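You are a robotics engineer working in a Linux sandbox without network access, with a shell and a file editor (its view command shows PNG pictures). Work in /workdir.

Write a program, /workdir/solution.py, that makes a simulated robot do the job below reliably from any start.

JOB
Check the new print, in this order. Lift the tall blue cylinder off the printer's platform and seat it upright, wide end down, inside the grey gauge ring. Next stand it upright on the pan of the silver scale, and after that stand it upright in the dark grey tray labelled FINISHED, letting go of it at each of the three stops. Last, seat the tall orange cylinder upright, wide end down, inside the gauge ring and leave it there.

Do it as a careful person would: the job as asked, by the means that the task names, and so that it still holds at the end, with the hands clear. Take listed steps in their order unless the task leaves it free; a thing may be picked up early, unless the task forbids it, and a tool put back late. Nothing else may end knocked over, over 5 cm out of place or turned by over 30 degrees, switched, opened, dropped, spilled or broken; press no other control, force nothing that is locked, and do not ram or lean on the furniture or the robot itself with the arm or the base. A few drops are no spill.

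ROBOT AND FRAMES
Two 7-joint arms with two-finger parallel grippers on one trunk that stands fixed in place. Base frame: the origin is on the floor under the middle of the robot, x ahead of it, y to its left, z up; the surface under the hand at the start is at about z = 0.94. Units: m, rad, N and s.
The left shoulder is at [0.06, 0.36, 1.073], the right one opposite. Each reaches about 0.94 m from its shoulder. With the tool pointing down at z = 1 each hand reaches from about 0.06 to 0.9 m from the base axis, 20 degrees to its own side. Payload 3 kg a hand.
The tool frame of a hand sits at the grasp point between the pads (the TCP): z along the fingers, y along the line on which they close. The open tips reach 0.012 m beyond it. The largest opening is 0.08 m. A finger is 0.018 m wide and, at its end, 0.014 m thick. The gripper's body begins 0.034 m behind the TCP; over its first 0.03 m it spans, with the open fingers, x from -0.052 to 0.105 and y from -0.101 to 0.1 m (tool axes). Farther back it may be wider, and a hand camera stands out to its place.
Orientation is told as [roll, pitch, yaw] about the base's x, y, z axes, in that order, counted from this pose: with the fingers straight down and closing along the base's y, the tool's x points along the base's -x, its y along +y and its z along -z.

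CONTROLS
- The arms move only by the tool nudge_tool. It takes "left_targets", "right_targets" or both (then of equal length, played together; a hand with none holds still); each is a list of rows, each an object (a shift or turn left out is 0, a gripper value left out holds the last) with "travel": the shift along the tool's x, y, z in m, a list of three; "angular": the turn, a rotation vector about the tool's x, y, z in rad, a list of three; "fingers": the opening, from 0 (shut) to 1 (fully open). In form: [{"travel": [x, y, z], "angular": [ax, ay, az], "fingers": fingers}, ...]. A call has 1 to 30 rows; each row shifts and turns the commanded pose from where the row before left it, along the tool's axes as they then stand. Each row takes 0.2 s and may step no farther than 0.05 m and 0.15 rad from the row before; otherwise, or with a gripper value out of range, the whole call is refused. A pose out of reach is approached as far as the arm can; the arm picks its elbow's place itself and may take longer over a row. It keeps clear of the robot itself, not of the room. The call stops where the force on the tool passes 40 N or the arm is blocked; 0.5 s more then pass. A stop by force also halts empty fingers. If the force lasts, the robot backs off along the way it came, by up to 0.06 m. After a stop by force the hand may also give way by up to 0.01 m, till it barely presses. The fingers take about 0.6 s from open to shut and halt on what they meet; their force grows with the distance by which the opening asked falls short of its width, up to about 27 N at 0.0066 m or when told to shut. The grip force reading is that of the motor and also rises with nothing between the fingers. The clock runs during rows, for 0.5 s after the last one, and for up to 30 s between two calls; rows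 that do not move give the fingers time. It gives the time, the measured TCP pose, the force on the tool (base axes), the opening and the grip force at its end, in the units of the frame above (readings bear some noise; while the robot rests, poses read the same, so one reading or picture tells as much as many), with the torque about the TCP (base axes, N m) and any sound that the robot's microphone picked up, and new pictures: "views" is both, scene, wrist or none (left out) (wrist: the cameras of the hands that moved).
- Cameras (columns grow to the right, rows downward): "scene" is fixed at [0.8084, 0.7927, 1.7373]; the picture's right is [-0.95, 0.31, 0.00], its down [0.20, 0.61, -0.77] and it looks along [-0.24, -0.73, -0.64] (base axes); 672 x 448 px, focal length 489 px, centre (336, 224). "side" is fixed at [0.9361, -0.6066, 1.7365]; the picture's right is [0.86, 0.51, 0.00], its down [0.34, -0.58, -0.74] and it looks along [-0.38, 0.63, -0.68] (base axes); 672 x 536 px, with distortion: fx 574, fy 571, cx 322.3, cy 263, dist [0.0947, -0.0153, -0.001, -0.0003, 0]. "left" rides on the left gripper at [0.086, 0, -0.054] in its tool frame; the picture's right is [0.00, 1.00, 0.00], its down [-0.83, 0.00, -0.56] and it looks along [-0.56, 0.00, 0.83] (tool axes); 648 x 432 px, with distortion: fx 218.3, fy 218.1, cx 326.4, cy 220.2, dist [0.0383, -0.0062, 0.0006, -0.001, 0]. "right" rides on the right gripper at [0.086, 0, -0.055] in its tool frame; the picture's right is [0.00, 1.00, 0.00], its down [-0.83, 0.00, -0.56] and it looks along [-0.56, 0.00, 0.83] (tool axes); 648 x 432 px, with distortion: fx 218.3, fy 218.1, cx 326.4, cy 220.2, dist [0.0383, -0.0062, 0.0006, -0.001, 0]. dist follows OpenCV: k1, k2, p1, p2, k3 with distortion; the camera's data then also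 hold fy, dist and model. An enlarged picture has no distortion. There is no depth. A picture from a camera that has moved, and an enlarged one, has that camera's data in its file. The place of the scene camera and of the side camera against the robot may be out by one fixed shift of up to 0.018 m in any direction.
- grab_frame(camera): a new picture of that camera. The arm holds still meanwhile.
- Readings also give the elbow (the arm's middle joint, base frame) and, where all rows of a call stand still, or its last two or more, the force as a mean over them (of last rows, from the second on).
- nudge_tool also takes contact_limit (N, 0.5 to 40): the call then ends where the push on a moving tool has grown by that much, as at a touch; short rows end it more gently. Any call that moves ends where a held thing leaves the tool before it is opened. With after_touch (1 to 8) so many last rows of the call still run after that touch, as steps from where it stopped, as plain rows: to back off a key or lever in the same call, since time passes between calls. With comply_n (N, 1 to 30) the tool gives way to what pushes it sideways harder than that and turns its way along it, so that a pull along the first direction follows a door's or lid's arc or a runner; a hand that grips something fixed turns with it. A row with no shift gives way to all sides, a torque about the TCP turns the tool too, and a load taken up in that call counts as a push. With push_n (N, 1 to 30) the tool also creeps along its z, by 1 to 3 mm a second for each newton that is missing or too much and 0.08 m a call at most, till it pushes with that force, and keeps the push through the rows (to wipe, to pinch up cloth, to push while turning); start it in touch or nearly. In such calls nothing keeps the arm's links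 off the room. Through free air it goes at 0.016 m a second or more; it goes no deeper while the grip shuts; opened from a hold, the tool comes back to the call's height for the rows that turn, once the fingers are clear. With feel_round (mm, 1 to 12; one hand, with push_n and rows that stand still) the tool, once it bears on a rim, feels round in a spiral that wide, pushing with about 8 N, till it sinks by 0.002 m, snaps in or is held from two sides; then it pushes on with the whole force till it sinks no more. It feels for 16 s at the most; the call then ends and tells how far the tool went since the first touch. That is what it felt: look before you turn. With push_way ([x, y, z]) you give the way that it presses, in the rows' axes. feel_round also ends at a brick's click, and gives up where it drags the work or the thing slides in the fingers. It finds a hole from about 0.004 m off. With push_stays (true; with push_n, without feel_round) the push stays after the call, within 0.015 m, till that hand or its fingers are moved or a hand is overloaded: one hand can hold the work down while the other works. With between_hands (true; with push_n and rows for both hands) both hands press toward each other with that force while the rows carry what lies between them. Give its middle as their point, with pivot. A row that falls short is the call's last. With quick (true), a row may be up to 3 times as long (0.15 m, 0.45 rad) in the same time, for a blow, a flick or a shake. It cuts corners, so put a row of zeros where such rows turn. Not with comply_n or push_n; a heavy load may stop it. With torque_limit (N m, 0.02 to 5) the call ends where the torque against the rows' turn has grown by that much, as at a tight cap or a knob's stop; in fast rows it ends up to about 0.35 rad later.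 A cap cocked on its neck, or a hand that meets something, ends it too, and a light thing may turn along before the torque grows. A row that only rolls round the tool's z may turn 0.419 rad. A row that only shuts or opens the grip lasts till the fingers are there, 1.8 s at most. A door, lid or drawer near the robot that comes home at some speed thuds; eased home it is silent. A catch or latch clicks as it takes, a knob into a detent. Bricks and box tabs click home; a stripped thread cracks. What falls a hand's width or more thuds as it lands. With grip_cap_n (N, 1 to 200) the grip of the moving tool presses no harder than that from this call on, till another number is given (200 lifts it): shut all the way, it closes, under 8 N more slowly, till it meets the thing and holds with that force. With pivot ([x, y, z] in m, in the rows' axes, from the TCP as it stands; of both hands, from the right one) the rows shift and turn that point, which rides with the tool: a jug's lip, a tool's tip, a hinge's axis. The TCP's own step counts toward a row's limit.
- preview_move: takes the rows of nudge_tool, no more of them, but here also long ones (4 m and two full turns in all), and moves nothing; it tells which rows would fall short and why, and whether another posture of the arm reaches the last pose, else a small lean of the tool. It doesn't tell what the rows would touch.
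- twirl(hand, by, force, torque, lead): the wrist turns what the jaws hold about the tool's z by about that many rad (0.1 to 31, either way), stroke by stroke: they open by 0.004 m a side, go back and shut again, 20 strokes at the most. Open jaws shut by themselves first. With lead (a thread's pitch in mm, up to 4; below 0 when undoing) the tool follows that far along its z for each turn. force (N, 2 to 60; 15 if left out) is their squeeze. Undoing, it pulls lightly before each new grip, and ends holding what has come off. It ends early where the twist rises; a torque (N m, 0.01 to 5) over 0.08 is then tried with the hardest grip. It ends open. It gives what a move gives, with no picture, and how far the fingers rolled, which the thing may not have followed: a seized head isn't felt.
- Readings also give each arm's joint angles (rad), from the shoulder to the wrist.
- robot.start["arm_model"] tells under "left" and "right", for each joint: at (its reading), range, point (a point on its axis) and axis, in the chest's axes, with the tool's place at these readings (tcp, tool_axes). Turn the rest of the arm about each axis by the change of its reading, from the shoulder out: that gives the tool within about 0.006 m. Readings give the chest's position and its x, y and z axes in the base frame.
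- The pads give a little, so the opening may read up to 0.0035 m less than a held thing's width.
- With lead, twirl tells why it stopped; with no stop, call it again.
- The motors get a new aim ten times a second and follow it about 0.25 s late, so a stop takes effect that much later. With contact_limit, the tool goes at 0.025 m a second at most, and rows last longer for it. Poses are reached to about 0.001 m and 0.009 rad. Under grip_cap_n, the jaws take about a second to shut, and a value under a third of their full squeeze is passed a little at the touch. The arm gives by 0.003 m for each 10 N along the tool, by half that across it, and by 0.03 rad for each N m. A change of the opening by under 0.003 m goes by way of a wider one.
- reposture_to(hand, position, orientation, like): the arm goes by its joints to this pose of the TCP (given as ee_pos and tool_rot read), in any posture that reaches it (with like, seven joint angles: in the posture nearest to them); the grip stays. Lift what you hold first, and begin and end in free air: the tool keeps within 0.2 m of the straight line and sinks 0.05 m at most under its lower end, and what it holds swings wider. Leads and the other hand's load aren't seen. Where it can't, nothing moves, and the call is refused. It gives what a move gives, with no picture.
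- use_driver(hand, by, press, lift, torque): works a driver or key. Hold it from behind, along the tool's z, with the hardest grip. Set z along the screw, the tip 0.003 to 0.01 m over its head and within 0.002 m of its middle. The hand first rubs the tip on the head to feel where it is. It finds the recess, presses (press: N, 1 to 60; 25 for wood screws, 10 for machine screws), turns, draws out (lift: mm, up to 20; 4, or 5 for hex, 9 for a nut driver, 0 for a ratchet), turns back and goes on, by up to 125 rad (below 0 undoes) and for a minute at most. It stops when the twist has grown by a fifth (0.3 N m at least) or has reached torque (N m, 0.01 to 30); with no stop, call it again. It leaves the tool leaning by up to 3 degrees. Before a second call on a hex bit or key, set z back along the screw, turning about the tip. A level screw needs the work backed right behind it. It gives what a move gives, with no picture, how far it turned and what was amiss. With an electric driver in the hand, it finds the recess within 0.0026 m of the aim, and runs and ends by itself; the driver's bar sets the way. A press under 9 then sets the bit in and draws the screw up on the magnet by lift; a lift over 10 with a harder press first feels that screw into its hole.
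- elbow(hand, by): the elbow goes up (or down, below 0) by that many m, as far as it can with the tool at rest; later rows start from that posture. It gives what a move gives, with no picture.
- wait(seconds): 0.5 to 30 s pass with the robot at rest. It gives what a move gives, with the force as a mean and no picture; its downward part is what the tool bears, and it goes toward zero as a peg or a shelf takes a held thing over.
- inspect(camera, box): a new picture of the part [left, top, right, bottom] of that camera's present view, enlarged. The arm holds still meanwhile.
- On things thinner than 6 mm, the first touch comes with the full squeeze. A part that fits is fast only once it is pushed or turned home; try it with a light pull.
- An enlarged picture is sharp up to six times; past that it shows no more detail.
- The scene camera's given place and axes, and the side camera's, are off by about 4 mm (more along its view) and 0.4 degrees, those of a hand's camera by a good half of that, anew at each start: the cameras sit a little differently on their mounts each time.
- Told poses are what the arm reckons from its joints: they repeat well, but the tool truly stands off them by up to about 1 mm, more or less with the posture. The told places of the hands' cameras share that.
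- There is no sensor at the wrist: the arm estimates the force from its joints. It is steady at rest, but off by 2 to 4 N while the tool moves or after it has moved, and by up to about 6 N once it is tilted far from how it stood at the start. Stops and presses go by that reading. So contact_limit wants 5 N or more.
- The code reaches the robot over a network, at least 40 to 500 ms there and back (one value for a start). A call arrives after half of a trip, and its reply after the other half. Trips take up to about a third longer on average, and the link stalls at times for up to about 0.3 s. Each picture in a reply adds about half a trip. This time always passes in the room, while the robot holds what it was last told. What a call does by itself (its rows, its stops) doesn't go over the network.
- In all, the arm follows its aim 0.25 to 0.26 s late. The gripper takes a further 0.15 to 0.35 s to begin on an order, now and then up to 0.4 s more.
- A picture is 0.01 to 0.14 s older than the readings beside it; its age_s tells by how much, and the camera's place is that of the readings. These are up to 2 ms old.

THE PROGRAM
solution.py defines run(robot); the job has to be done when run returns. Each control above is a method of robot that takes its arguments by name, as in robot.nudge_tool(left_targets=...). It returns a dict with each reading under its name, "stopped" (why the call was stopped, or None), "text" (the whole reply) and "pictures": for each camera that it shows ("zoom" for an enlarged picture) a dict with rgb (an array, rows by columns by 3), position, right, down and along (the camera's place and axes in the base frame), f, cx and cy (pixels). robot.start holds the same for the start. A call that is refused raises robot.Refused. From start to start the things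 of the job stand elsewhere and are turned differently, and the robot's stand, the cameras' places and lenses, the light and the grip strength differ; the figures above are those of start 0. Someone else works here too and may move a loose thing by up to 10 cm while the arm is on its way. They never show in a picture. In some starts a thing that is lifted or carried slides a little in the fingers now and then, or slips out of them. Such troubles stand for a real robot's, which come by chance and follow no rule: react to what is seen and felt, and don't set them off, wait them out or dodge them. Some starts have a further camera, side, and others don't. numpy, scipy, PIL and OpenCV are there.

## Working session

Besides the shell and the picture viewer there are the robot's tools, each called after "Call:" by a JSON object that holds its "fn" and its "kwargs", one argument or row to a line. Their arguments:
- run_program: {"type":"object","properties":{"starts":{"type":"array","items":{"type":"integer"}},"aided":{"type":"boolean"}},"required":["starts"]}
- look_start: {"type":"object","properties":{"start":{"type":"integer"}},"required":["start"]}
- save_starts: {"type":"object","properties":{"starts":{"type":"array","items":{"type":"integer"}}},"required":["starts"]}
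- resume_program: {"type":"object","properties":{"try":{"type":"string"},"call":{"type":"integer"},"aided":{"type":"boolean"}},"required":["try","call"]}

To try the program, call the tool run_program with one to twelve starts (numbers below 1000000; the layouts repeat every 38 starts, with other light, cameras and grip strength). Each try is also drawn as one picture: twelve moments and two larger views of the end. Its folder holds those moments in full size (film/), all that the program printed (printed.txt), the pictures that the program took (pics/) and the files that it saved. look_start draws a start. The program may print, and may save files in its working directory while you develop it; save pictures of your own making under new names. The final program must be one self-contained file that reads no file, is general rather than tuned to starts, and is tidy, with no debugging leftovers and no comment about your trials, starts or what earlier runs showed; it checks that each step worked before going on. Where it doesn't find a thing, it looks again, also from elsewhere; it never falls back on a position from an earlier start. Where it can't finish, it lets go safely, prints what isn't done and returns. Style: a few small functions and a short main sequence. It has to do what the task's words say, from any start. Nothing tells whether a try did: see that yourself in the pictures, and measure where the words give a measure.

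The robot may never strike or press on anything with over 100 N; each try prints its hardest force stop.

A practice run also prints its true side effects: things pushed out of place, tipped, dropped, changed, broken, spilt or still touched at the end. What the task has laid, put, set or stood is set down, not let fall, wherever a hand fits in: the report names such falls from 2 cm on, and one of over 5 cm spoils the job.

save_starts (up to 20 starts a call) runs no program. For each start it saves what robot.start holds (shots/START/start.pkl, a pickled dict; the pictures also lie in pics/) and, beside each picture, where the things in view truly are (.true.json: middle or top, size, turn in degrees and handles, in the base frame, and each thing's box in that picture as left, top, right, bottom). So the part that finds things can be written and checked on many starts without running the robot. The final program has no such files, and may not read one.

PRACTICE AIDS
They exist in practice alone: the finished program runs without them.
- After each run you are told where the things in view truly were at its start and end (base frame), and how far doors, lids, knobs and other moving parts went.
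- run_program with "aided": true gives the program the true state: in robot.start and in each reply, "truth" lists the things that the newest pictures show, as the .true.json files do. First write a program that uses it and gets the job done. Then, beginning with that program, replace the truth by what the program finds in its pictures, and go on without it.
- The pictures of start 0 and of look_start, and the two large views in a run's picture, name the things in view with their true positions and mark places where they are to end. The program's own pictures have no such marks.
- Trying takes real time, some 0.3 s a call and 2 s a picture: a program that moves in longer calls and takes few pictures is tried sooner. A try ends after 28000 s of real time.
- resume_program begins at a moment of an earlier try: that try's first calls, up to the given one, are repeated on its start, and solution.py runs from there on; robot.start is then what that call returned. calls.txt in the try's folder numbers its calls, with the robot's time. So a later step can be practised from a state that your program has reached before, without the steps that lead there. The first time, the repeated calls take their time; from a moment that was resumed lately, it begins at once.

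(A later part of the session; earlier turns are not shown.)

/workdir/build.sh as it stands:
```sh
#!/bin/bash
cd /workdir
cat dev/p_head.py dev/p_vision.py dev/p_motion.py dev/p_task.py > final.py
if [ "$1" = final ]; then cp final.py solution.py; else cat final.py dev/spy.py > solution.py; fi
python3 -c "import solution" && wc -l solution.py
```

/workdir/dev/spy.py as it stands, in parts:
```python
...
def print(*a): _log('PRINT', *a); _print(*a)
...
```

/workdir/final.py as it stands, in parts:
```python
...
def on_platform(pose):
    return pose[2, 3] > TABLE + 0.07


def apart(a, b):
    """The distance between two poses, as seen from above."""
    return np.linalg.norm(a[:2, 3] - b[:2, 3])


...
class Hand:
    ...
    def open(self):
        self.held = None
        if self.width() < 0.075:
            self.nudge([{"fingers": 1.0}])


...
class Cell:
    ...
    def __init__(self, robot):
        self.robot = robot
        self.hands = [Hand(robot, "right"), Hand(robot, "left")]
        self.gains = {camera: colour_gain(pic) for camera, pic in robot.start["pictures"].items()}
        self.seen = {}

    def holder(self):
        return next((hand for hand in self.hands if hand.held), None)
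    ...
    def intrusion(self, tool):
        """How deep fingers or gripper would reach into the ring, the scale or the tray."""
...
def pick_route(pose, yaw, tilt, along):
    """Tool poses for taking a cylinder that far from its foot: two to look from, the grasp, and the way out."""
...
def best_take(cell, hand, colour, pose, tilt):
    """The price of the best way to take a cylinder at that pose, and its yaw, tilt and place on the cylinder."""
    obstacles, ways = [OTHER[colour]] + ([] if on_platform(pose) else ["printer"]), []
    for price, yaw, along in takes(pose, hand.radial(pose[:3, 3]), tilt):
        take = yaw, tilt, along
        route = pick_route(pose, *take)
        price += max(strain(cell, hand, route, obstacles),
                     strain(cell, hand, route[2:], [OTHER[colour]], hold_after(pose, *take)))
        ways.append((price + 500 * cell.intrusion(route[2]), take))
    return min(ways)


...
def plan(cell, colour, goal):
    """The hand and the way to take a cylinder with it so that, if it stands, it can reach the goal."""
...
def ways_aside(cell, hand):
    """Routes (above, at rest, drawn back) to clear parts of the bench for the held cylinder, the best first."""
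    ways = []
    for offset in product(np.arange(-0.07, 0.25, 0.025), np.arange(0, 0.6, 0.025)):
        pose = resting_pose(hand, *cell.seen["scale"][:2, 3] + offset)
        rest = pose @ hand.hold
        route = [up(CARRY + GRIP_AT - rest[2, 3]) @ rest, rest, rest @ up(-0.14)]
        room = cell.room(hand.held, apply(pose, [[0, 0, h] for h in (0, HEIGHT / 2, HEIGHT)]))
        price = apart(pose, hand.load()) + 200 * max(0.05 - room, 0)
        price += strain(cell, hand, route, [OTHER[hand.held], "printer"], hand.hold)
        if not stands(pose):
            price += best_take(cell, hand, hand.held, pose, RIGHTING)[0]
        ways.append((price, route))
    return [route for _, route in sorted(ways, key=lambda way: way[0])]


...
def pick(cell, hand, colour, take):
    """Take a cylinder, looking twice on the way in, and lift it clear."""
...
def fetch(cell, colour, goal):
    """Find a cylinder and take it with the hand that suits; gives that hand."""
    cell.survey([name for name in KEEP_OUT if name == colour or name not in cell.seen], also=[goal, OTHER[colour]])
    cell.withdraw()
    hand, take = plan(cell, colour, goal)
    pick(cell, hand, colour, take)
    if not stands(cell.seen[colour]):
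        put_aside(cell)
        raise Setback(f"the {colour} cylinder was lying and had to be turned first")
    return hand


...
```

```bash
cd /workdir; cut -c1-200 runs/037_start4221/log.txt | sed -n 1,75p
```

```text
[7 5s] look right tray:(580.0,142.5,975.0) err(1.0,-0.5,0.0) scale:(432.5,-197.5,958.0) err(2.5,2.5,0.0) ring:(532.5,-27.5,964.0) err(2.5,2.5,0.0) blue:(860.4,-217.7,1047.6) err(0.4,-0.6,3.6)  orange:
[8 5s] PLAN blue ring right tilt 45 yaw 10 along 0.112 0.2s
[11 14s] look right blue:(859.3,-218.7,1043.7) err(-0.8,-1.8,-0.3)  orange:NONE 0.9s
[14 17s] look right blue:(858.9,-218.7,1043.5) err(-1.1,-1.8,-0.5)  0.6s
[15 22s]   move right (858.4,-218.8,1155.4) F (1.2,2.2,-0.5) w 0.0802  
[16 23s]   move right (858.4,-218.8,1155.3) F (1.0,2.0,0.2) w 0.0319  
[19 29s]   move right (594.4,-178.3,1123.7) F (2.0,1.5,-1.3) w 0.0243  
[20 29s] look right ring:(530.0,-35.0,964.0) err(0.0,-5.0,0.0) orange:NONE 0.5s
[22 29s] ring (530.4,-30.8,963.0)err(0.4,-0.8,-1.0)
[23 31s]   move right (594.1,-177.8,1123.6) F (-0.6,1.6,-0.1) w 0.0 STOP 1 (right hand): the held thing left the tool; the commanded pose is now the measured  
[23 31s] PRINT Setback: the blue cylinder slipped out of the fingers.
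[30 37s] look right blue:(648.7,-171.9,973.5) lean97 err(2.8,1.0,1.0) truetilt 97 ring:(530.0,-27.5,964.0) err(0.0,2.5,0.0) orange:(358.3,-2.2,940.3) err(1.2,2.9,0.3)  1.4s
[31 37s] PLAN blue ring right tilt 15 yaw 6 along 0.007 0.0s
[34 43s] look right blue:(646.0,-173.9,973.1) lean97 err(0.1,-1.0,0.5) truetilt 97 orange:NONE 0.7s
[37 45s] look right blue:(645.8,-173.9,973.6) lean97 err(-0.1,-1.0,0.8) truetilt 97 0.4s
[38 50s]   move right (653.9,-173.4,980.2) F (1.2,1.6,-0.6) w 0.0802  
[39 52s]   move right (653.9,-173.7,980.3) F (0.9,1.7,-0.7) w 0.0623  
[40 56s]   move right (653.0,-173.7,1101.1) F (-0.5,2.8,-0.3) w 0.0 STOP 17 (right hand): the held thing left the tool; the commanded pose is now the measured 
[40 56s] PRINT Setback: the blue cylinder slipped out of the fingers.
[47 62s] look right blue:(630.7,-150.7,974.3) lean97 err(2.2,0.6,1.8) truetilt 97 ring:(532.5,-27.5,964.0) err(2.5,2.5,0.0) orange:(358.4,-2.1,940.4) err(1.3,3.1,0.4)  1.6s
[48 62s] PLAN blue ring right tilt 0 yaw -1 along 0.007 0.0s
[51 68s] look right blue:(628.7,-152.4,973.9) lean97 err(0.1,-1.1,1.3) truetilt 97 orange:NONE 0.8s
[54 70s] look right blue:(628.4,-152.4,974.0) lean97 err(-0.2,-1.1,1.5) truetilt 97 0.5s
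[55 76s]   move right (636.4,-152.7,980.9) F (1.0,1.5,-0.5) w 0.0802  
[56 78s]   move right (635.6,-152.7,980.6) F (1.4,1.4,0.7) w 0.0623  
[57 82s] aside (334.3,172.8,971.6) T 97 yaw 63 0.3s
[60 93s]   move right (333.9,172.8,980.9) F (-0.5,1.9,1.6) w 0.0619 STOP 30 (right hand): touch; the commanded pose now lies on the row's line, as far along a 
[62 96s] PRINT Setback: the blue cylinder was lying and had to be turned first.
[67 103s] look right blue:NONE ring:(530.0,-30.0,964.0) err(0.0,-0.0,0.0) orange:(358.0,-2.2,940.3) err(1.0,3.1,0.3)  1.1s
[70 103s] look left blue:(325.6,169.3,977.5) lean97 err(-3.9,2.1,5.5) truetilt 97 ring:(525.0,-32.5,964.0) err(-5.0,-2.5,0.0) orange:(353.2,-3.7,944.6) err(-3.6,1.3,4.6)  1.4s
[71 103s] PLAN blue ring left tilt -37 yaw 63 along 0.112 0.0s
[74 110s] look left blue:(328.8,168.5,977.4) lean96 err(-0.4,1.3,5.8) truetilt 97 orange:NONE 0.6s
[77 112s] look left blue:(329.0,168.3,978.2) lean97 err(-0.4,1.0,6.2) truetilt 97 0.4s
[78 119s]   move left (380.6,266.9,964.4) F (1.1,-0.7,-0.1) w 0.0802  
[79 121s]   move left (380.7,267.0,964.4) F (-0.2,0.0,-0.4) w 0.0319  
[80 126s] aside (587.5,277.5,1052.0) T 60 yaw -9 0.2s
[82 130s]   move left (587.9,276.7,1121.2) F (1.5,-1.1,2.3) w 0.0  
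[82 130s] PRINT Setback: the blue cylinder slipped out of the fingers.
[89 136s] look right blue:(694.1,309.8,976.6) lean97 err(0.6,-2.6,4.6) truetilt 97 ring:(530.0,-27.5,964.0) err(0.0,2.5,0.0) orange:(358.0,-1.8,939.8) err(0.9,3.3,-0.2)  1.5s
[90 136s]   preview left hand would fall short: row 2, 3, 4, 5 (row 2: the arm is stretched; short by 0.125 m and 0.244 rad; no clear posture reaches the last pose from here; it do
[91 136s] PLAN blue ring left tilt 0 yaw -57 along 0.112 0.0s
[94 141s] look left blue:(692.4,315.2,978.4) lean98 err(-0.2,3.6,5.3) truetilt 97 orange:NONE 0.7s
[97 144s] look left blue:(692.5,315.3,978.5) lean97 err(-0.2,3.6,5.7) truetilt 97 0.4s
[98 148s]   move left (739.5,245.7,1048.5) F (0.8,-0.1,2.6) w 0.0802 STOP 16 (left hand): touch; the commanded pose now lies on the row's line, as far along as 
[98 148s] PRINT Setback: the fingers met something on the way to the blue cylinder.
[104 154s] look right blue:(694.3,310.2,976.3) lean97 err(0.8,-2.2,4.3) truetilt 97 ring:(530.0,-27.5,964.0) err(0.0,2.5,0.0) orange:(358.0,-2.2,940.3) err(0.9,2.9,0.3)  1.8s
[105 154s]   preview left hand would fall short: row 2, 3, 4, 5 (row 2: the arm is stretched; short by 0.121 m and 0.244 rad; no clear posture reaches the last pose from here; it do
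[106 154s] PLAN blue ring left tilt 0 yaw -57 along 0.112 0.0s
[109 160s] look left blue:(692.3,315.2,978.4) lean98 err(-0.3,3.7,5.3) truetilt 97 orange:NONE 0.8s
[112 162s] look left blue:(692.5,315.2,978.1) lean97 err(-0.1,3.6,5.2) truetilt 97 0.4s
[113 167s]   move left (740.8,244.1,1048.6) F (-0.1,-0.2,1.6) w 0.0802 STOP 17 (left hand): touch; the commanded pose now lies on the row's line, as far along as 
[113 167s] PRINT Setback: the fingers met something on the way to the blue cylinder.
[119 172s] look right blue:(694.3,310.1,976.3) lean97 err(0.8,-2.2,4.3) truetilt 97 ring:(530.0,-27.5,964.0) err(0.0,2.5,0.0) orange:(358.1,-2.1,940.3) err(1.0,3.1,0.3)  1.5s
[120 172s]   preview left hand would fall short: row 2, 3, 4, 5 (row 2: the arm is stretched; short by 0.126 m and 0.244 rad; no clear posture reaches the last pose from here; it do
[121 172s] PLAN blue ring left tilt 0 yaw -57 along 0.112 0.0s
[124 178s] look left blue:(692.5,315.4,978.6) lean98 err(-0.1,3.8,5.5) truetilt 97 orange:NONE 0.6s
[127 180s] look left blue:(692.8,315.3,978.0) lean97 err(0.2,3.6,5.2) truetilt 97 0.5s
[128 185s]   move left (738.8,247.8,1048.3) F (-0.3,-0.8,3.2) w 0.0802 STOP 16 (left hand): touch; the commanded pose now lies on the row's line, as far along as 
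[128 185s] PRINT Setback: the fingers met something on the way to the blue cylinder.
[134 190s] look right blue:(694.6,310.3,976.6) lean97 err(1.0,-2.1,4.7) truetilt 97 ring:(530.0,-27.5,964.0) err(0.0,2.5,0.0) orange:(358.3,-2.2,940.5) err(1.3,3.0,0.5)  1.5s
[135 190s]   preview left hand would fall short: row 2, 3, 4, 5 (row 2: the arm is stretched; short by 0.125 m and 0.244 rad; no clear posture reaches the last pose from here; it do
[136 190s] PLAN blue ring left tilt 0 yaw -57 along 0.112 0.0s
[139 196s] look left blue:(692.3,315.5,978.2) lean98 err(-0.3,3.9,5.2) truetilt 97 orange:NONE 0.6s
[142 198s] look left blue:(692.5,315.2,978.0) lean97 err(-0.1,3.5,5.2) truetilt 97 0.4s
[143 203s]   move left (741.5,245.6,1048.3) F (0.0,-0.4,0.8) w 0.0802 STOP 17 (left hand): touch; the commanded pose now lies on the row's line, as far along as 
[143 203s] PRINT Setback: the fingers met something on the way to the blue cylinder.
[149 208s] look right blue:(694.6,310.0,976.6) lean97 err(1.1,-2.4,4.6) truetilt 97 ring:(530.0,-27.5,964.0) err(0.0,2.5,0.0) orange:(358.3,-2.2,940.5) err(1.2,3.1,0.5)  1.6s
[150 208s]   preview left hand would fall short: row 2, 3, 4, 5 (row 2: the arm is stretched; short by 0.126 m and 0.244 rad; no clear posture reaches the last pose from here; it do
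[151 208s] PLAN blue ring left tilt 0 yaw -57 along 0.112 0.0s
[154 213s] look left blue:(692.3,315.4,978.7) lean98 err(-0.3,3.8,5.6) truetilt 97 orange:NONE 0.6s
[157 216s] look left blue:(692.7,315.3,978.1) lean97 err(0.1,3.6,5.2) truetilt 97 0.4s
[158 221s]   move left (739.7,245.6,1048.7) F (-0.7,-0.3,3.2) w 0.0802 STOP 17 (left hand): touch; the commanded pose now lies on the row's line, as far along as 
[158 221s] PRINT Setback: the fingers met something on the way to the blue cylinder.
[164 226s] look right blue:(694.6,310.3,976.6) lean97 err(1.1,-2.1,4.7) truetilt 97 ring:(530.0,-27.5,964.0) err(0.0,2.5,0.0) orange:(358.3,-2.2,940.5) err(1.2,3.1,0.5)  2.1s
[165 226s]   preview left hand would fall short: row 2, 3, 4, 5 (row 2: the arm is stretched; short by 0.124 m and 0.244 rad; no clear posture reaches the last pose from here; it do
```

View /workdir/runs/037_start4221/film.png

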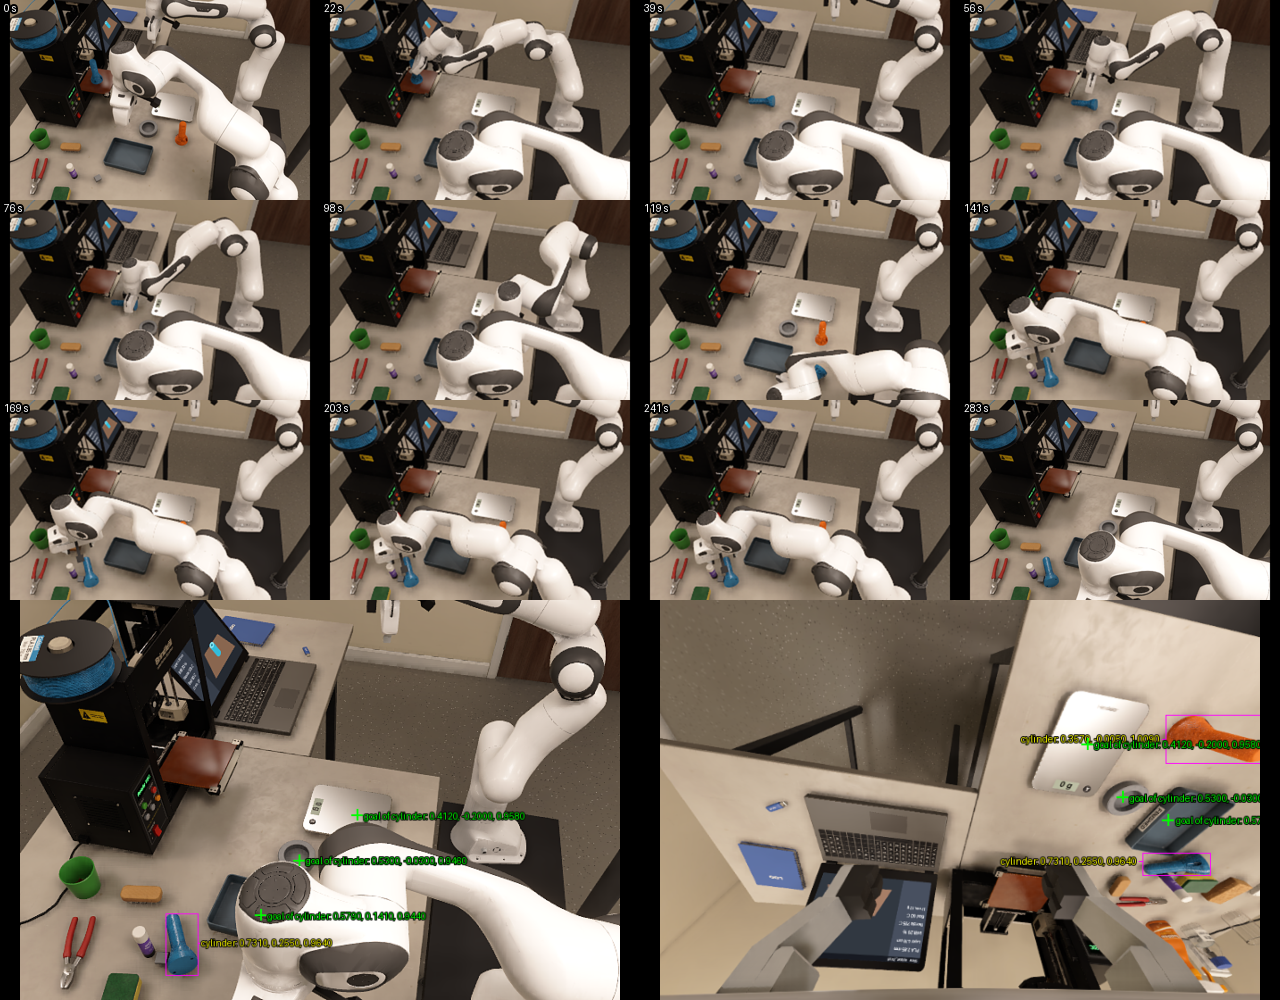

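```bash
cd /workdir && python3 - <<'E'
import glob,re,collections
n=0; allz=[]
for f in sorted(glob.glob('runs/*/log.txt')):
    L=open(f).read().split('\n'); ev=[]; plan=''
    for i,l in enumerate(L):
        if 'PLAN' in l: plan=' '.join(l.split('PLAN')[1].split()[:5])
        m=re.search(r'hold tcp in cyl \(([^)]*)\) tilt (\S+)',l)
        if m:
            z=float(m.group(1).split(',')[2]); allz.append(z)
            if z>116.5: ev.append(f'slide {z-112:.0f} T{m.group(2)} [{plan}]')
        if 'slipped' in l:
            ws=[re.search(r' w (\S+)',x).group(1) for x in L[max(0,i-6):i] if ' w ' in x]
            ev.append(f'OUT w={ws[-3:]} {"stop" if "left the tool" in L[i-1] else ""} [{plan}]')
    n+=1
    if ev: print(f[5:-8],'|',' | '.join(ev))
print(n,'runs',len(allz),'holds')
E
sed -n 17,25p runs/037_start4221/calls.txt | cut -c1-200; sed -n 79,84p runs/037_start4221/calls.txt | cut -c1-200
```

```text
014_start5 | OUT w=['0.08']  [blue ring right tilt 45]
015_start10 | OUT w=['0.0799', '0.0'] stop [blue scale right tilt 0]
015_start8 | slide 23 T0.8 [blue scale right tilt 0]
018_start10 | OUT w=['0.0519']  [blue scale right tilt 0] | slide 5 T35.2 [blue scale left tilt 0]
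020_start18 | slide 11 T17.5 [blue ring left tilt 0] | slide 11 T17.5 [blue ring left tilt 0] | slide 12 T17.7 [blue ring left tilt 0]
023_start16 | slide 9 T18.3 [blue ring left tilt 0] | slide 10 T18.4 [blue ring left tilt 0]
023_start21 | slide 13 T12.2 [blue scale right tilt 15] | slide 8 T13.0 [blue scale right tilt 15] | slide 28 T37.7 [blue tray right tilt 40] | slide 6 T6.1 [orange ring left tilt 0] | slide 6 T6.0 [orange ring left tilt 0]
024_start24 | slide 5 T1.2 [blue ring right tilt 0] | slide 8 T11.0 [blue tray right tilt 0] | slide 8 T11.0 [blue tray right tilt 0]
024_start26 | OUT w=['0.052', '0.0319', '0.0'] stop [blue ring left tilt 0] | OUT w=['0.08', '0.0323', '0.0145']  [blue tray left tilt 10]
029_start22 | slide 5 T29.2 [blue tray right tilt 30]
029_start23 | slide 15 T32.6 [blue ring right tilt 0] | slide 16 T32.5 [blue ring right tilt 0]
029_start25 | OUT w=['0.08', '0.0318', '0.0']  [blue ring right tilt 45] | OUT w=['0.032', '0.0'] stop [blue ring right tilt 0]
029_start27 | slide 14 T15.0 [blue ring right tilt 0] | slide 10 T15.6 [blue ring right tilt 0]
030_start25 | OUT w=['0.0798', '0.0622', '0.0'] stop [blue ring right tilt 0]
033_start2 | OUT w=['0.0798', '0.0322', '0.0'] stop [blue tray left tilt 10] | slide 21 T-0.1 [blue tray left tilt 0]
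037_start4221 | OUT w=['0.0319', '0.0243', '0.0'] stop [blue ring right tilt 45] | OUT w=['0.0802', '0.0623', '0.0'] stop [blue ring right tilt 15] | OUT w=['0.0802', '0.0319', '0.0']  [blue ring left tilt -37]
037_start4416 | OUT w=['0.0799', '0.032', '0.0'] stop [orange ring right tilt 0]
70 runs 243 holds
17 24.3 s nudge_tool
18 26.1 s nudge_tool
19 28.6 s nudge_tool
20 28.8 s grab_frame
21 29.5 s grab_frame
22 29.7 s inspect
23 30.9 s nudge_tool
24 32.5 s nudge_tool
25 34.2 s nudge_tool
79 120.8 s nudge_tool
80 125.5 s nudge_tool
81 125.8 s preview_move
82 130.0 s nudge_tool
83 131.7 s nudge_tool
84 133.1 s nudge_tool
```

```bash
cd /workdir && python3 - <<'E'
def sub(p, *pairs):
    s=open(p).read()
    for a,b in pairs:
        assert s.count(a)==1,(p,a,s.count(a))
        s=s.replace(a,b)
    open(p,'w').write(s)
sub('dev/p_task.py',
('''        self.seen = {}
''','''        self.seen = {}
        self.failed = []  # grasps on the bench that haven't worked, as tool poses
'''),
('''        ways.append((price + 500 * cell.intrusion(route[2]), take))
''','''        price += 2 * sum(apart(route[2], old) < 0.03 and np.allclose(route[2], old, atol=0.3) for old in cell.failed)
        ways.append((price + 500 * cell.intrusion(route[2]), take))
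'''),
('''    hand, take = plan(cell, colour, goal)
    pick(cell, hand, colour, take)
''','''    hand, take = plan(cell, colour, goal)
    if not on_platform(cell.seen[colour]):
        cell.failed.append(pick_route(cell.seen[colour], *take)[2])
    pick(cell, hand, colour, take)
    cell.failed.clear()
'''),
('np.arange(-0.07, 0.25, 0.025), np.arange(0, 0.6, 0.025)','np.arange(-0.07, 0.17, 0.025), np.arange(0, 0.6, 0.025)'))
E
./build.sh; awk 'length>120{print FNR": "length}' final.py
```

```text
1061 solution.py
```

Call:
{"fn": "resume_program", "kwargs": {
  "try": "037_start4221",
  "call": 85,
  "aided": true
}}

```text
start 4221: the program ran to its end; ended at 447 s after 199 calls; force stops 0; side effects: shifted cube was pushed out of place; picture: runs/038_start4221/film.png
truly, at the start (base frame, m): cylinder middle [0.86, -0.217, 1.113], turned 90.0 degrees; gauge ring top [0.53, -0.03, 0.946], turned 90.0 degrees; bench scale pan top [0.412, -0.2, 0.958], turned 90.0 degrees; finished tray top [0.579, 0.143, 0.944], turned 177.0 degrees; cylinder middle [0.357, -0.005, 1.009], turned -108.0 degrees; finished tray middle [0.579, 0.143, 0.957], turned 177.0 degrees; bench scale tare button middle [0.516, -0.145, 0.959], slid to -0.0 (shut 0.0, open 0.002); bench scale middle [0.43, -0.2, 0.949], turned 90.0 degrees; filament feed lever middle [0.935, -0.196, 1.361], turned to -0.0 degrees (shut 0.0, open 60.0); glue stick cap middle [0.79, 0.285, 1.022], turned -100.0 degrees; cube with shifted layers middle [0.681, 0.277, 0.952], turned 136.0 degrees; gauge ring middle [0.53, -0.03, 0.952], turned 90.0 degrees; print platform middle [0.86, -0.217, 1.036], slid to 0.0 (shut 0.0, open 0.16); print head middle [0.954, -0.173, 1.289],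 slid to -0.0 (shut -0.005, open 0.125); printer print key middle [0.881, 0.014, 1.112], slid to -0.0 (shut 0.0, open 0.003); glue stick middle [0.79, 0.285, 0.982], turned -100.0 degrees
truly, at the end (base frame, m): cylinder middle [0.579, 0.141, 1.013], turned -45.0 degrees; gauge ring top [0.538, -0.027, 0.946], turned 90.0 degrees; bench scale pan top [0.412, -0.2, 0.958], turned 90.0 degrees; finished tray top [0.579, 0.141, 0.944], turned 177.0 degrees; cylinder middle [0.538, -0.027, 1.015], turned -116.0 degrees
truly, parts that move: bench scale tare button slides from 0 (shut) to 2 (open) mm: -0 at the start, -0 to -0 on the way, -0 at the end; filament feed lever turns from 0 (shut) to 60 (open) degrees: -0 at the start, -0 to -0 on the way, -0 at the end; print platform slides from 0 (shut) to 160 (open) mm: 0 at the start, 0 to 0 on the way, 0 at the end; print head slides from -5 (shut) to 125 (open) mm: -0 at the start, -0 to -0 on the way, -0 at the end; printer print key slides from 0 (shut) to 3 (open) mm: -0 at the start, -0 to -0 on the way, -0 at the end; printer home key slides from 0 (shut) to 3 (open) mm: -0 at the start, -0 to -0 on the way, -0 at the end; upright cable chain slides from -2 (shut) to 168 (open) mm: 0 at the start, 0 to 0.2 on the way, 0.2 at the end; printer gantry slides from 0 (shut) to 168 (open) mm: 0 at the start, 0 to 0.1 on the way, 0.1 at the end
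Setback: the fingers met something on the way to the blue cylinder.
Setback: the blue cylinder was lying and had to be turned first.
Setback: the blue cylinder was lying and had to be turned first.
Setback: the orange cylinder slipped out of the fingers.
```

```bash
cd /workdir && ./build.sh final && wc -l solution.py && grep -c "DEV ONLY" solution.py; cat solution.py | sed -n 1,330p
```

```text
951 solution.py
951 solution.py
0
"""Check a print: blue cylinder to gauge ring, scale and tray, then orange cylinder to the ring.

Each transfer finds the things by fitting their known shapes to the pictures, takes the cylinder by
its stem, lowers it until it is felt to rest, lets go and looks at the result. A transfer that meets
a setback (a slip, a moved thing, a cylinder that won't go in) begins anew from a fresh look.

A pose is a 4 x 4 matrix in the base frame. A cylinder's pose lies in the middle of its foot, with
z along its axis and x pointing away from the hand that takes it.
"""
from itertools import product

import cv2
import numpy as np
from numpy.linalg import inv
from scipy.ndimage import map_coordinates
from scipy.optimize import least_squares
from scipy.spatial.transform import Rotation

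TABLE = 0.94  # the height of the bench top
BENCH = np.array([[0.12, -0.55], [1.10, 0.65]])  # corners of the area that is searched
REACH = 0.85  # from the robot's middle, with the fingers pointing down

# The cylinder is two convex parts, each given as circles (radius, height).
FOOT_R, STEM_R, HEIGHT = 0.0316, 0.0161, 0.138
CYLINDER = ([(FOOT_R, 0.0), (FOOT_R, 0.011), (0.0164, 0.0484)],
            [(0.0164, 0.0484), (STEM_R, 0.1315), (0.0118, HEIGHT)])
COLOURS = {"blue": ((97, 108, 20), (110, 255, 255)), "orange": ((4, 125, 45), (16, 255, 255))}  # HSV

BORE_R, RING_R = 0.032, 0.047
RIM = {"ring": 0.024, "scale": 0.018, "tray": 0.035}  # heights over the table
FLOOR = {"ring": 0.006, "scale": 0.018, "tray": 0.004}
BOXES = {"tray": (0.196, 0.136), "scale": (0.22, 0.17)}  # length and width
BUTTON_AT, PAN_AT = (0.086, 0.055, 0), -0.018  # from the scale's middle


# ---------------------------------------------------------------- geometry

def frame(point=(0, 0, 0), yaw=0.0, pitch=0.0):
    """The pose at a point, turned about z and then about its own y (degrees)."""
    pose = np.eye(4)
    pose[:3, :3] = Rotation.from_euler("ZY", [yaw, pitch], degrees=True).as_matrix()
    pose[:3, 3] = point
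    return pose


def up(height):
    return frame((0, 0, height))


def apply(pose, points):
    return np.asarray(points, float) @ pose[:3, :3].T + pose[:3, 3]


def circles(rings, count=48):
    """Points on circles (radius, height) round the z axis."""
    angle = np.linspace(0, 2 * np.pi, count, endpoint=False)
    return np.vstack([np.c_[r * np.cos(angle), r * np.sin(angle), np.full(count, h)] for r, h in rings])


def bearing(vector):
    return np.degrees(np.arctan2(vector[1], vector[0]))


def wrapped(degrees):
    return (degrees + 180) % 360 - 180


def lean(pose):
    """The angle between a pose's z axis and the vertical, in degrees."""
    return np.degrees(np.arccos(np.clip(pose[2, 2], -1, 1)))


def stands(pose):
    return lean(pose) < 7


def on_platform(pose):
    return pose[2, 3] > TABLE + 0.07


def apart(a, b):
    """The distance between two poses, as seen from above."""
    return np.linalg.norm(a[:2, 3] - b[:2, 3])


def between(poses, step, turn):
    """The straight way through poses, in steps of at most that length and angle."""
    way = [poses[0]]
    for a, b in zip(poses, poses[1:]):
        spin = Rotation.from_matrix(a[:3, :3].T @ b[:3, :3]).as_rotvec()
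        count = int(max(np.linalg.norm(b[:3, 3] - a[:3, 3]) / step, np.linalg.norm(spin) / turn)) + 1
        for share in np.arange(1, count + 1) / count:
            way.append(frame((1 - share) * a[:3, 3] + share * b[:3, 3]))
            way[-1][:3, :3] = a[:3, :3] @ Rotation.from_rotvec(share * spin).as_matrix()
    return way


def normals(loop):
    """Unit normals of a closed line in a plane."""
    along = np.roll(loop, -1, 0) - np.roll(loop, 1, 0)
    return along[:, 1::-1] * [1, -1] / (np.linalg.norm(along, axis=1, keepdims=True) + 1e-12)


def resample(loop, count):
    """Evenly spaced points on a closed line."""
    loop = np.vstack([loop, loop[:1]])
    way = np.r_[0, np.cumsum(np.linalg.norm(np.diff(loop, axis=0), axis=1))]
    return np.c_[tuple(np.interp(np.arange(count) * way[-1] / count, way, axis) for axis in loop.T)]


# ---------------------------------------------------------------- pictures

def project(pic, points):
    """The pixels at which points show; points behind the camera land far outside."""
    offset = points - pic["position"]
    depth = np.maximum(offset @ pic["along"], 1e-4)
    x, y = offset @ pic["right"] / depth, offset @ pic["down"] / depth
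    k1, k2, p1, p2, k3 = pic.get("dist", np.zeros(5))
    r2 = np.minimum(x * x + y * y, 4.0)
    gain = 1 + r2 * (k1 + r2 * (k2 + r2 * k3))
    u = x * gain + 2 * p1 * np.clip(x * y, -2, 2) + p2 * (r2 + 2 * np.minimum(x * x, 4))
    v = y * gain + 2 * p2 * np.clip(x * y, -2, 2) + p1 * (r2 + 2 * np.minimum(y * y, 4))
    return np.stack([pic["cx"] + pic["f"] * u, pic["cy"] + pic.get("fy", pic["f"]) * v], -1)


def ray(pic, pixel):
    """The line of sight through a pixel, scaled to unit depth (distortion left aside)."""
    x, y = (pixel - np.array([pic["cx"], pic["cy"]])) / pic["f"]
    return pic["along"] + x * pic["right"] + y * pic["down"]


def at_height(pic, pixel, z):
    sight = ray(pic, pixel)
    return pic["position"] + sight * (z - pic["position"][2]) / min(sight[2], -0.01)


def within(pic, pixels, margin=3):
    size = np.array(pic["rgb"].shape[1::-1])
    return np.all((pixels >= margin) & (pixels < size - margin), axis=-1)


def colour_at(pic, pose, points):
    """The median colour at points given in a thing's frame."""
    pixels = project(pic, apply(pose, points))
    pixels = pixels[within(pic, pixels)].astype(int)
    return np.median(pic["rgb"][pixels[:, 1], pixels[:, 0]], axis=0) + 1 if len(pixels) else np.ones(3)


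def colour_gain(pic):
    """The gains for red, green and blue that turn the bench top grey."""
    bench = colour_at(pic, frame((0.5, 0, TABLE)), circles([(r, 0) for r in np.arange(0.03, 0.3, 0.03)]))
    return bench.mean() / bench


def balanced(pic, gain):
    return dict(pic, rgb=np.clip(pic["rgb"] * gain, 0, 255).astype(np.uint8))


def snap(pic, pixels, spans):
    """Move each pixel to the strongest colour edge within plus or minus its span."""
    line = pixels[:, None] + np.linspace(-1, 1, 41)[:, None] * spans[:, None]
    image = cv2.GaussianBlur(pic["rgb"].astype(np.float32), (0, 0), 1)
    colours = np.stack([map_coordinates(image[..., c], line[..., ::-1].T, mode="nearest") for c in range(3)])
    strength = np.linalg.norm(np.gradient(colours, axis=1), axis=0)
    return line[np.arange(len(line)), strength.argmax(0)]


def hull(pic, points):
    pixels = project(pic, points)
    return pixels[cv2.convexHull(pixels.astype(np.float32), returnPoints=False)[:, 0]]


def outside(polygon, pixels):
    """How far pixels lie outside a convex polygon (below 0: inside)."""
    side = np.roll(polygon, -1, 0) - polygon
    normal = side[:, ::-1] * [1, -1] / (np.linalg.norm(side, axis=1, keepdims=True) + 1e-12)
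    return (pixels @ normal.T - (polygon * normal).sum(1)).max(1)


# ---------------------------------------------------------------- finding cylinders

PARTS = [circles(part) for part in CYLINDER]
UPRIGHT, LYING, HELD = 0.02, 0.5, 2.0  # how freely a fit may tilt from its guess


def blobs(pic, colour):
    """The outlines of the largest patches of a colour, with and without their paler parts."""
    hsv = cv2.cvtColor(cv2.GaussianBlur(pic["rgb"], (0, 0), 0.8), cv2.COLOR_RGB2HSV)
    glints = np.ones((2 * int(pic["f"] / 110) + 1,) * 2)
    low, high = np.array(COLOURS[colour])
    found = {}
    for purer in (40, 0):
        mask = cv2.morphologyEx(cv2.inRange(hsv, low + [0, purer, 0], high), cv2.MORPH_CLOSE, glints)
        for blob in cv2.findContours(mask, cv2.RETR_EXTERNAL, cv2.CHAIN_APPROX_NONE)[0]:
            if cv2.contourArea(blob) > 150:
                found[tuple(np.floor_divide(cv2.boundingRect(blob), 2 * len(glints)))] = blob[:, 0]
    return sorted(found.values(), key=cv2.contourArea)[::-1][:12]


def overlap(pic, blob, pose):
    """Intersection over union of a patch and the silhouette of a cylinder at that pose."""
    seen, model = np.zeros((2,) + pic["rgb"].shape[:2], np.uint8)
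    cv2.fillPoly(seen, [blob], 1)
    for part in PARTS:
        corners = np.clip(hull(pic, apply(pose, part)), -5000, 5000)
        cv2.fillPoly(model, [corners.round().astype(np.int32)], 1)
    return (seen & model).sum() / (seen | model).sum()


def gaps(pic, pose, pixels):
    """How far pixels lie outside the silhouette of a cylinder at that pose."""
    return np.minimum(*(outside(hull(pic, apply(pose, part)), pixels) for part in PARTS))


def fit_cylinder(pic, edge, guess, give, loss):
    """The cylinder pose whose silhouette follows edge pixels; loss turns gaps into residuals."""
    edge = edge[within(pic, edge)]

    def posed(change):
        step = frame(change[:3] + [0, 0, HEIGHT / 2])
        step[:3, :3] = Rotation.from_rotvec([*change[3:], 0]).as_matrix()
        return guess @ step @ up(-HEIGHT / 2)

    fit = least_squares(lambda c: np.r_[loss(gaps(pic, posed(c), edge)), 25 * c[3:] / give], np.zeros(5),
                        x_scale=[1, 1, 1, 15, 15], ftol=1e-3, max_nfev=30)
    return posed(fit.x)


def mild(gap):
    """A loss that grows in proportion to large gaps."""
    return gap / (1 + gap * gap) ** 0.25


def strict(gap):
    """A loss that all but ignores large gaps."""
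    return np.sign(gap) * np.sqrt(np.log1p(gap * gap))


def enclosing(gap):
    """A loss that forgives pixels inside the silhouette, where parts are hidden or shiny."""
    return np.where(gap < 0, strict(gap), mild(gap))


def guesses(pic, blob):
    """Rough poses for a patch: standing, and lying either way round."""
    middle = blob.mean(0)
    sight = ray(pic, middle)
    depth = pic["f"] * np.sqrt(0.0048 * np.linalg.norm(sight) / cv2.contourArea(blob))
    yield frame(pic["position"] + sight * depth - [0, 0, HEIGHT / 2])
    spread = (blob - middle) @ np.linalg.svd(blob - middle, full_matrices=False)[2][0]
    ends = [at_height(pic, blob[i], TABLE + 0.025) for i in (spread.argmin(), spread.argmax())]
    if 0.07 < np.linalg.norm(ends[0] - ends[1]) < 0.35:
        for foot, top in (ends, ends[::-1]):
            yield frame((foot + top) / 2, bearing(top - foot), 96) @ up(-HEIGHT / 2)


def plausible(pic, pose, colour, slack):
    """Whether a cylinder shows well enough at a pose, and can be there: only the blue one in the printer."""
    points = apply(pose, np.vstack(PARTS))
    in_view = within(pic, project(pic, points)).mean() > (0.6 if stands(pose) else 0.97)
    highest, farthest = (0.12, np.inf) if colour == "blue" else (0.025, REACH + 0.1)
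    on_bench = np.all((pose[:2, 3] > BENCH[0]) & (pose[:2, 3] < BENCH[1])) and np.linalg.norm(pose[:2, 3]) < farthest
    return in_view and on_bench and -slack < points[:, 2].min() - TABLE < slack + highest


def find_cylinders(pic, colour, last=None):
    """Rough poses of what may be the cylinder of that colour, the likeliest first."""
    found = []
    for blob in blobs(pic, colour):
        if last is not None and plausible(pic, last, colour, 0.06):
            found.append((overlap(pic, blob, last) + 0.15, last))
        for guess in guesses(pic, blob):
            pose = fit_cylinder(pic, resample(blob, 120), guess, UPRIGHT if stands(guess) else LYING, mild)
            if plausible(pic, pose, colour, 0.06):
                found.append((overlap(pic, blob, pose) - 0.05 * (not stands(pose)), pose))
    return [pose for score, pose in sorted(found, key=lambda f: -f[0]) if score > 0.62]


def off_foot(pic, pose, pixels):
    """Which pixels lie clear of the place where a ring or a tray's wall may hide the foot."""
    return outside(hull(pic, apply(pose, circles([(0.036, -0.015), (0.036, 0.022)]))), pixels) > 0


def polish(pic, pose, give):
    """Fit a cylinder to the picture's edges near its silhouette; gives the share that agrees, and the pose."""
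    for reach in (8, 4, 4):
        loops = [resample(hull(pic, apply(pose, part)), 150) for part in PARTS]
        pixels, across = np.vstack(loops), np.vstack([normals(loop) for loop in loops])
        shown = (gaps(pic, pose, pixels) > -0.5) & within(pic, pixels)
        if shown.sum() < 60:
            return 0, pose
        edge = snap(pic, pixels[shown], across[shown] * reach)
        pose = fit_cylinder(pic, edge, pose, give, strict)
    counts = np.where(off_foot(pic, pose, edge) | (give != UPRIGHT), 1, 0.25)
    return np.average(np.abs(gaps(pic, pose, edge)) < 1, weights=counts), pose


def refit_cylinder(pic, colour, guess, give):
    """The exact pose of a cylinder that is expected near a pose, or None."""
    blob = max(blobs(pic, colour), key=lambda b: overlap(pic, b, guess), default=None)
    if blob is None or overlap(pic, blob, guess) < 0.2:
        return None
    edge = resample(blob, 200)
    starts = [fit_cylinder(pic, edge, guess, give, loss) for loss in (strict, mild, enclosing)]
    upper = edge[off_foot(pic, starts[0], edge)]
    if give == UPRIGHT and len(upper) > 30:
        starts += [fit_cylinder(pic, upper, guess, give, loss) for loss in (strict, enclosing)]
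    support, pose = max((polish(pic, start, give) for start in starts), key=lambda fit: fit[0])
    return pose if support + overlap(pic, blob, pose) > 1.35 else None


# ---------------------------------------------------------------- finding ring, scale and tray

CELL = 0.0025  # size of a pixel in the view from above

# Ranges for a thing's brightness against the bench, and for its blue against its red.
FACES = {"ring": ((0.3, 1.0), (0.95, 1.4)), "scale": ((0.45, 1.7), (0.85, 1.26)), "tray": ((0.2, 0.8), (1.25, 3.0))}


def outlines(name):
    """The closed edges on top of a flat thing, round its middle."""
    if name == "ring":
        return [circles([(r, 0)], 60) for r in (BORE_R, RING_R - 0.001)]
    corners = np.array([[1, 1, 0], [-1, 1, 0], [-1, -1, 0], [1, -1, 0], [1, 1, 0]]) * [*BOXES[name], 0] / 2
    return [np.vstack([np.linspace(a, b, 50)[4:-4] for a, b in zip(corners, corners[1:])])]


def edge_map(pic, z):
    """Edges as seen from above at a height: unit vectors at twice their angle, faded where weak."""
    x, y = np.meshgrid(*(np.arange(lo, hi, CELL) for lo, hi in BENCH.T))
```

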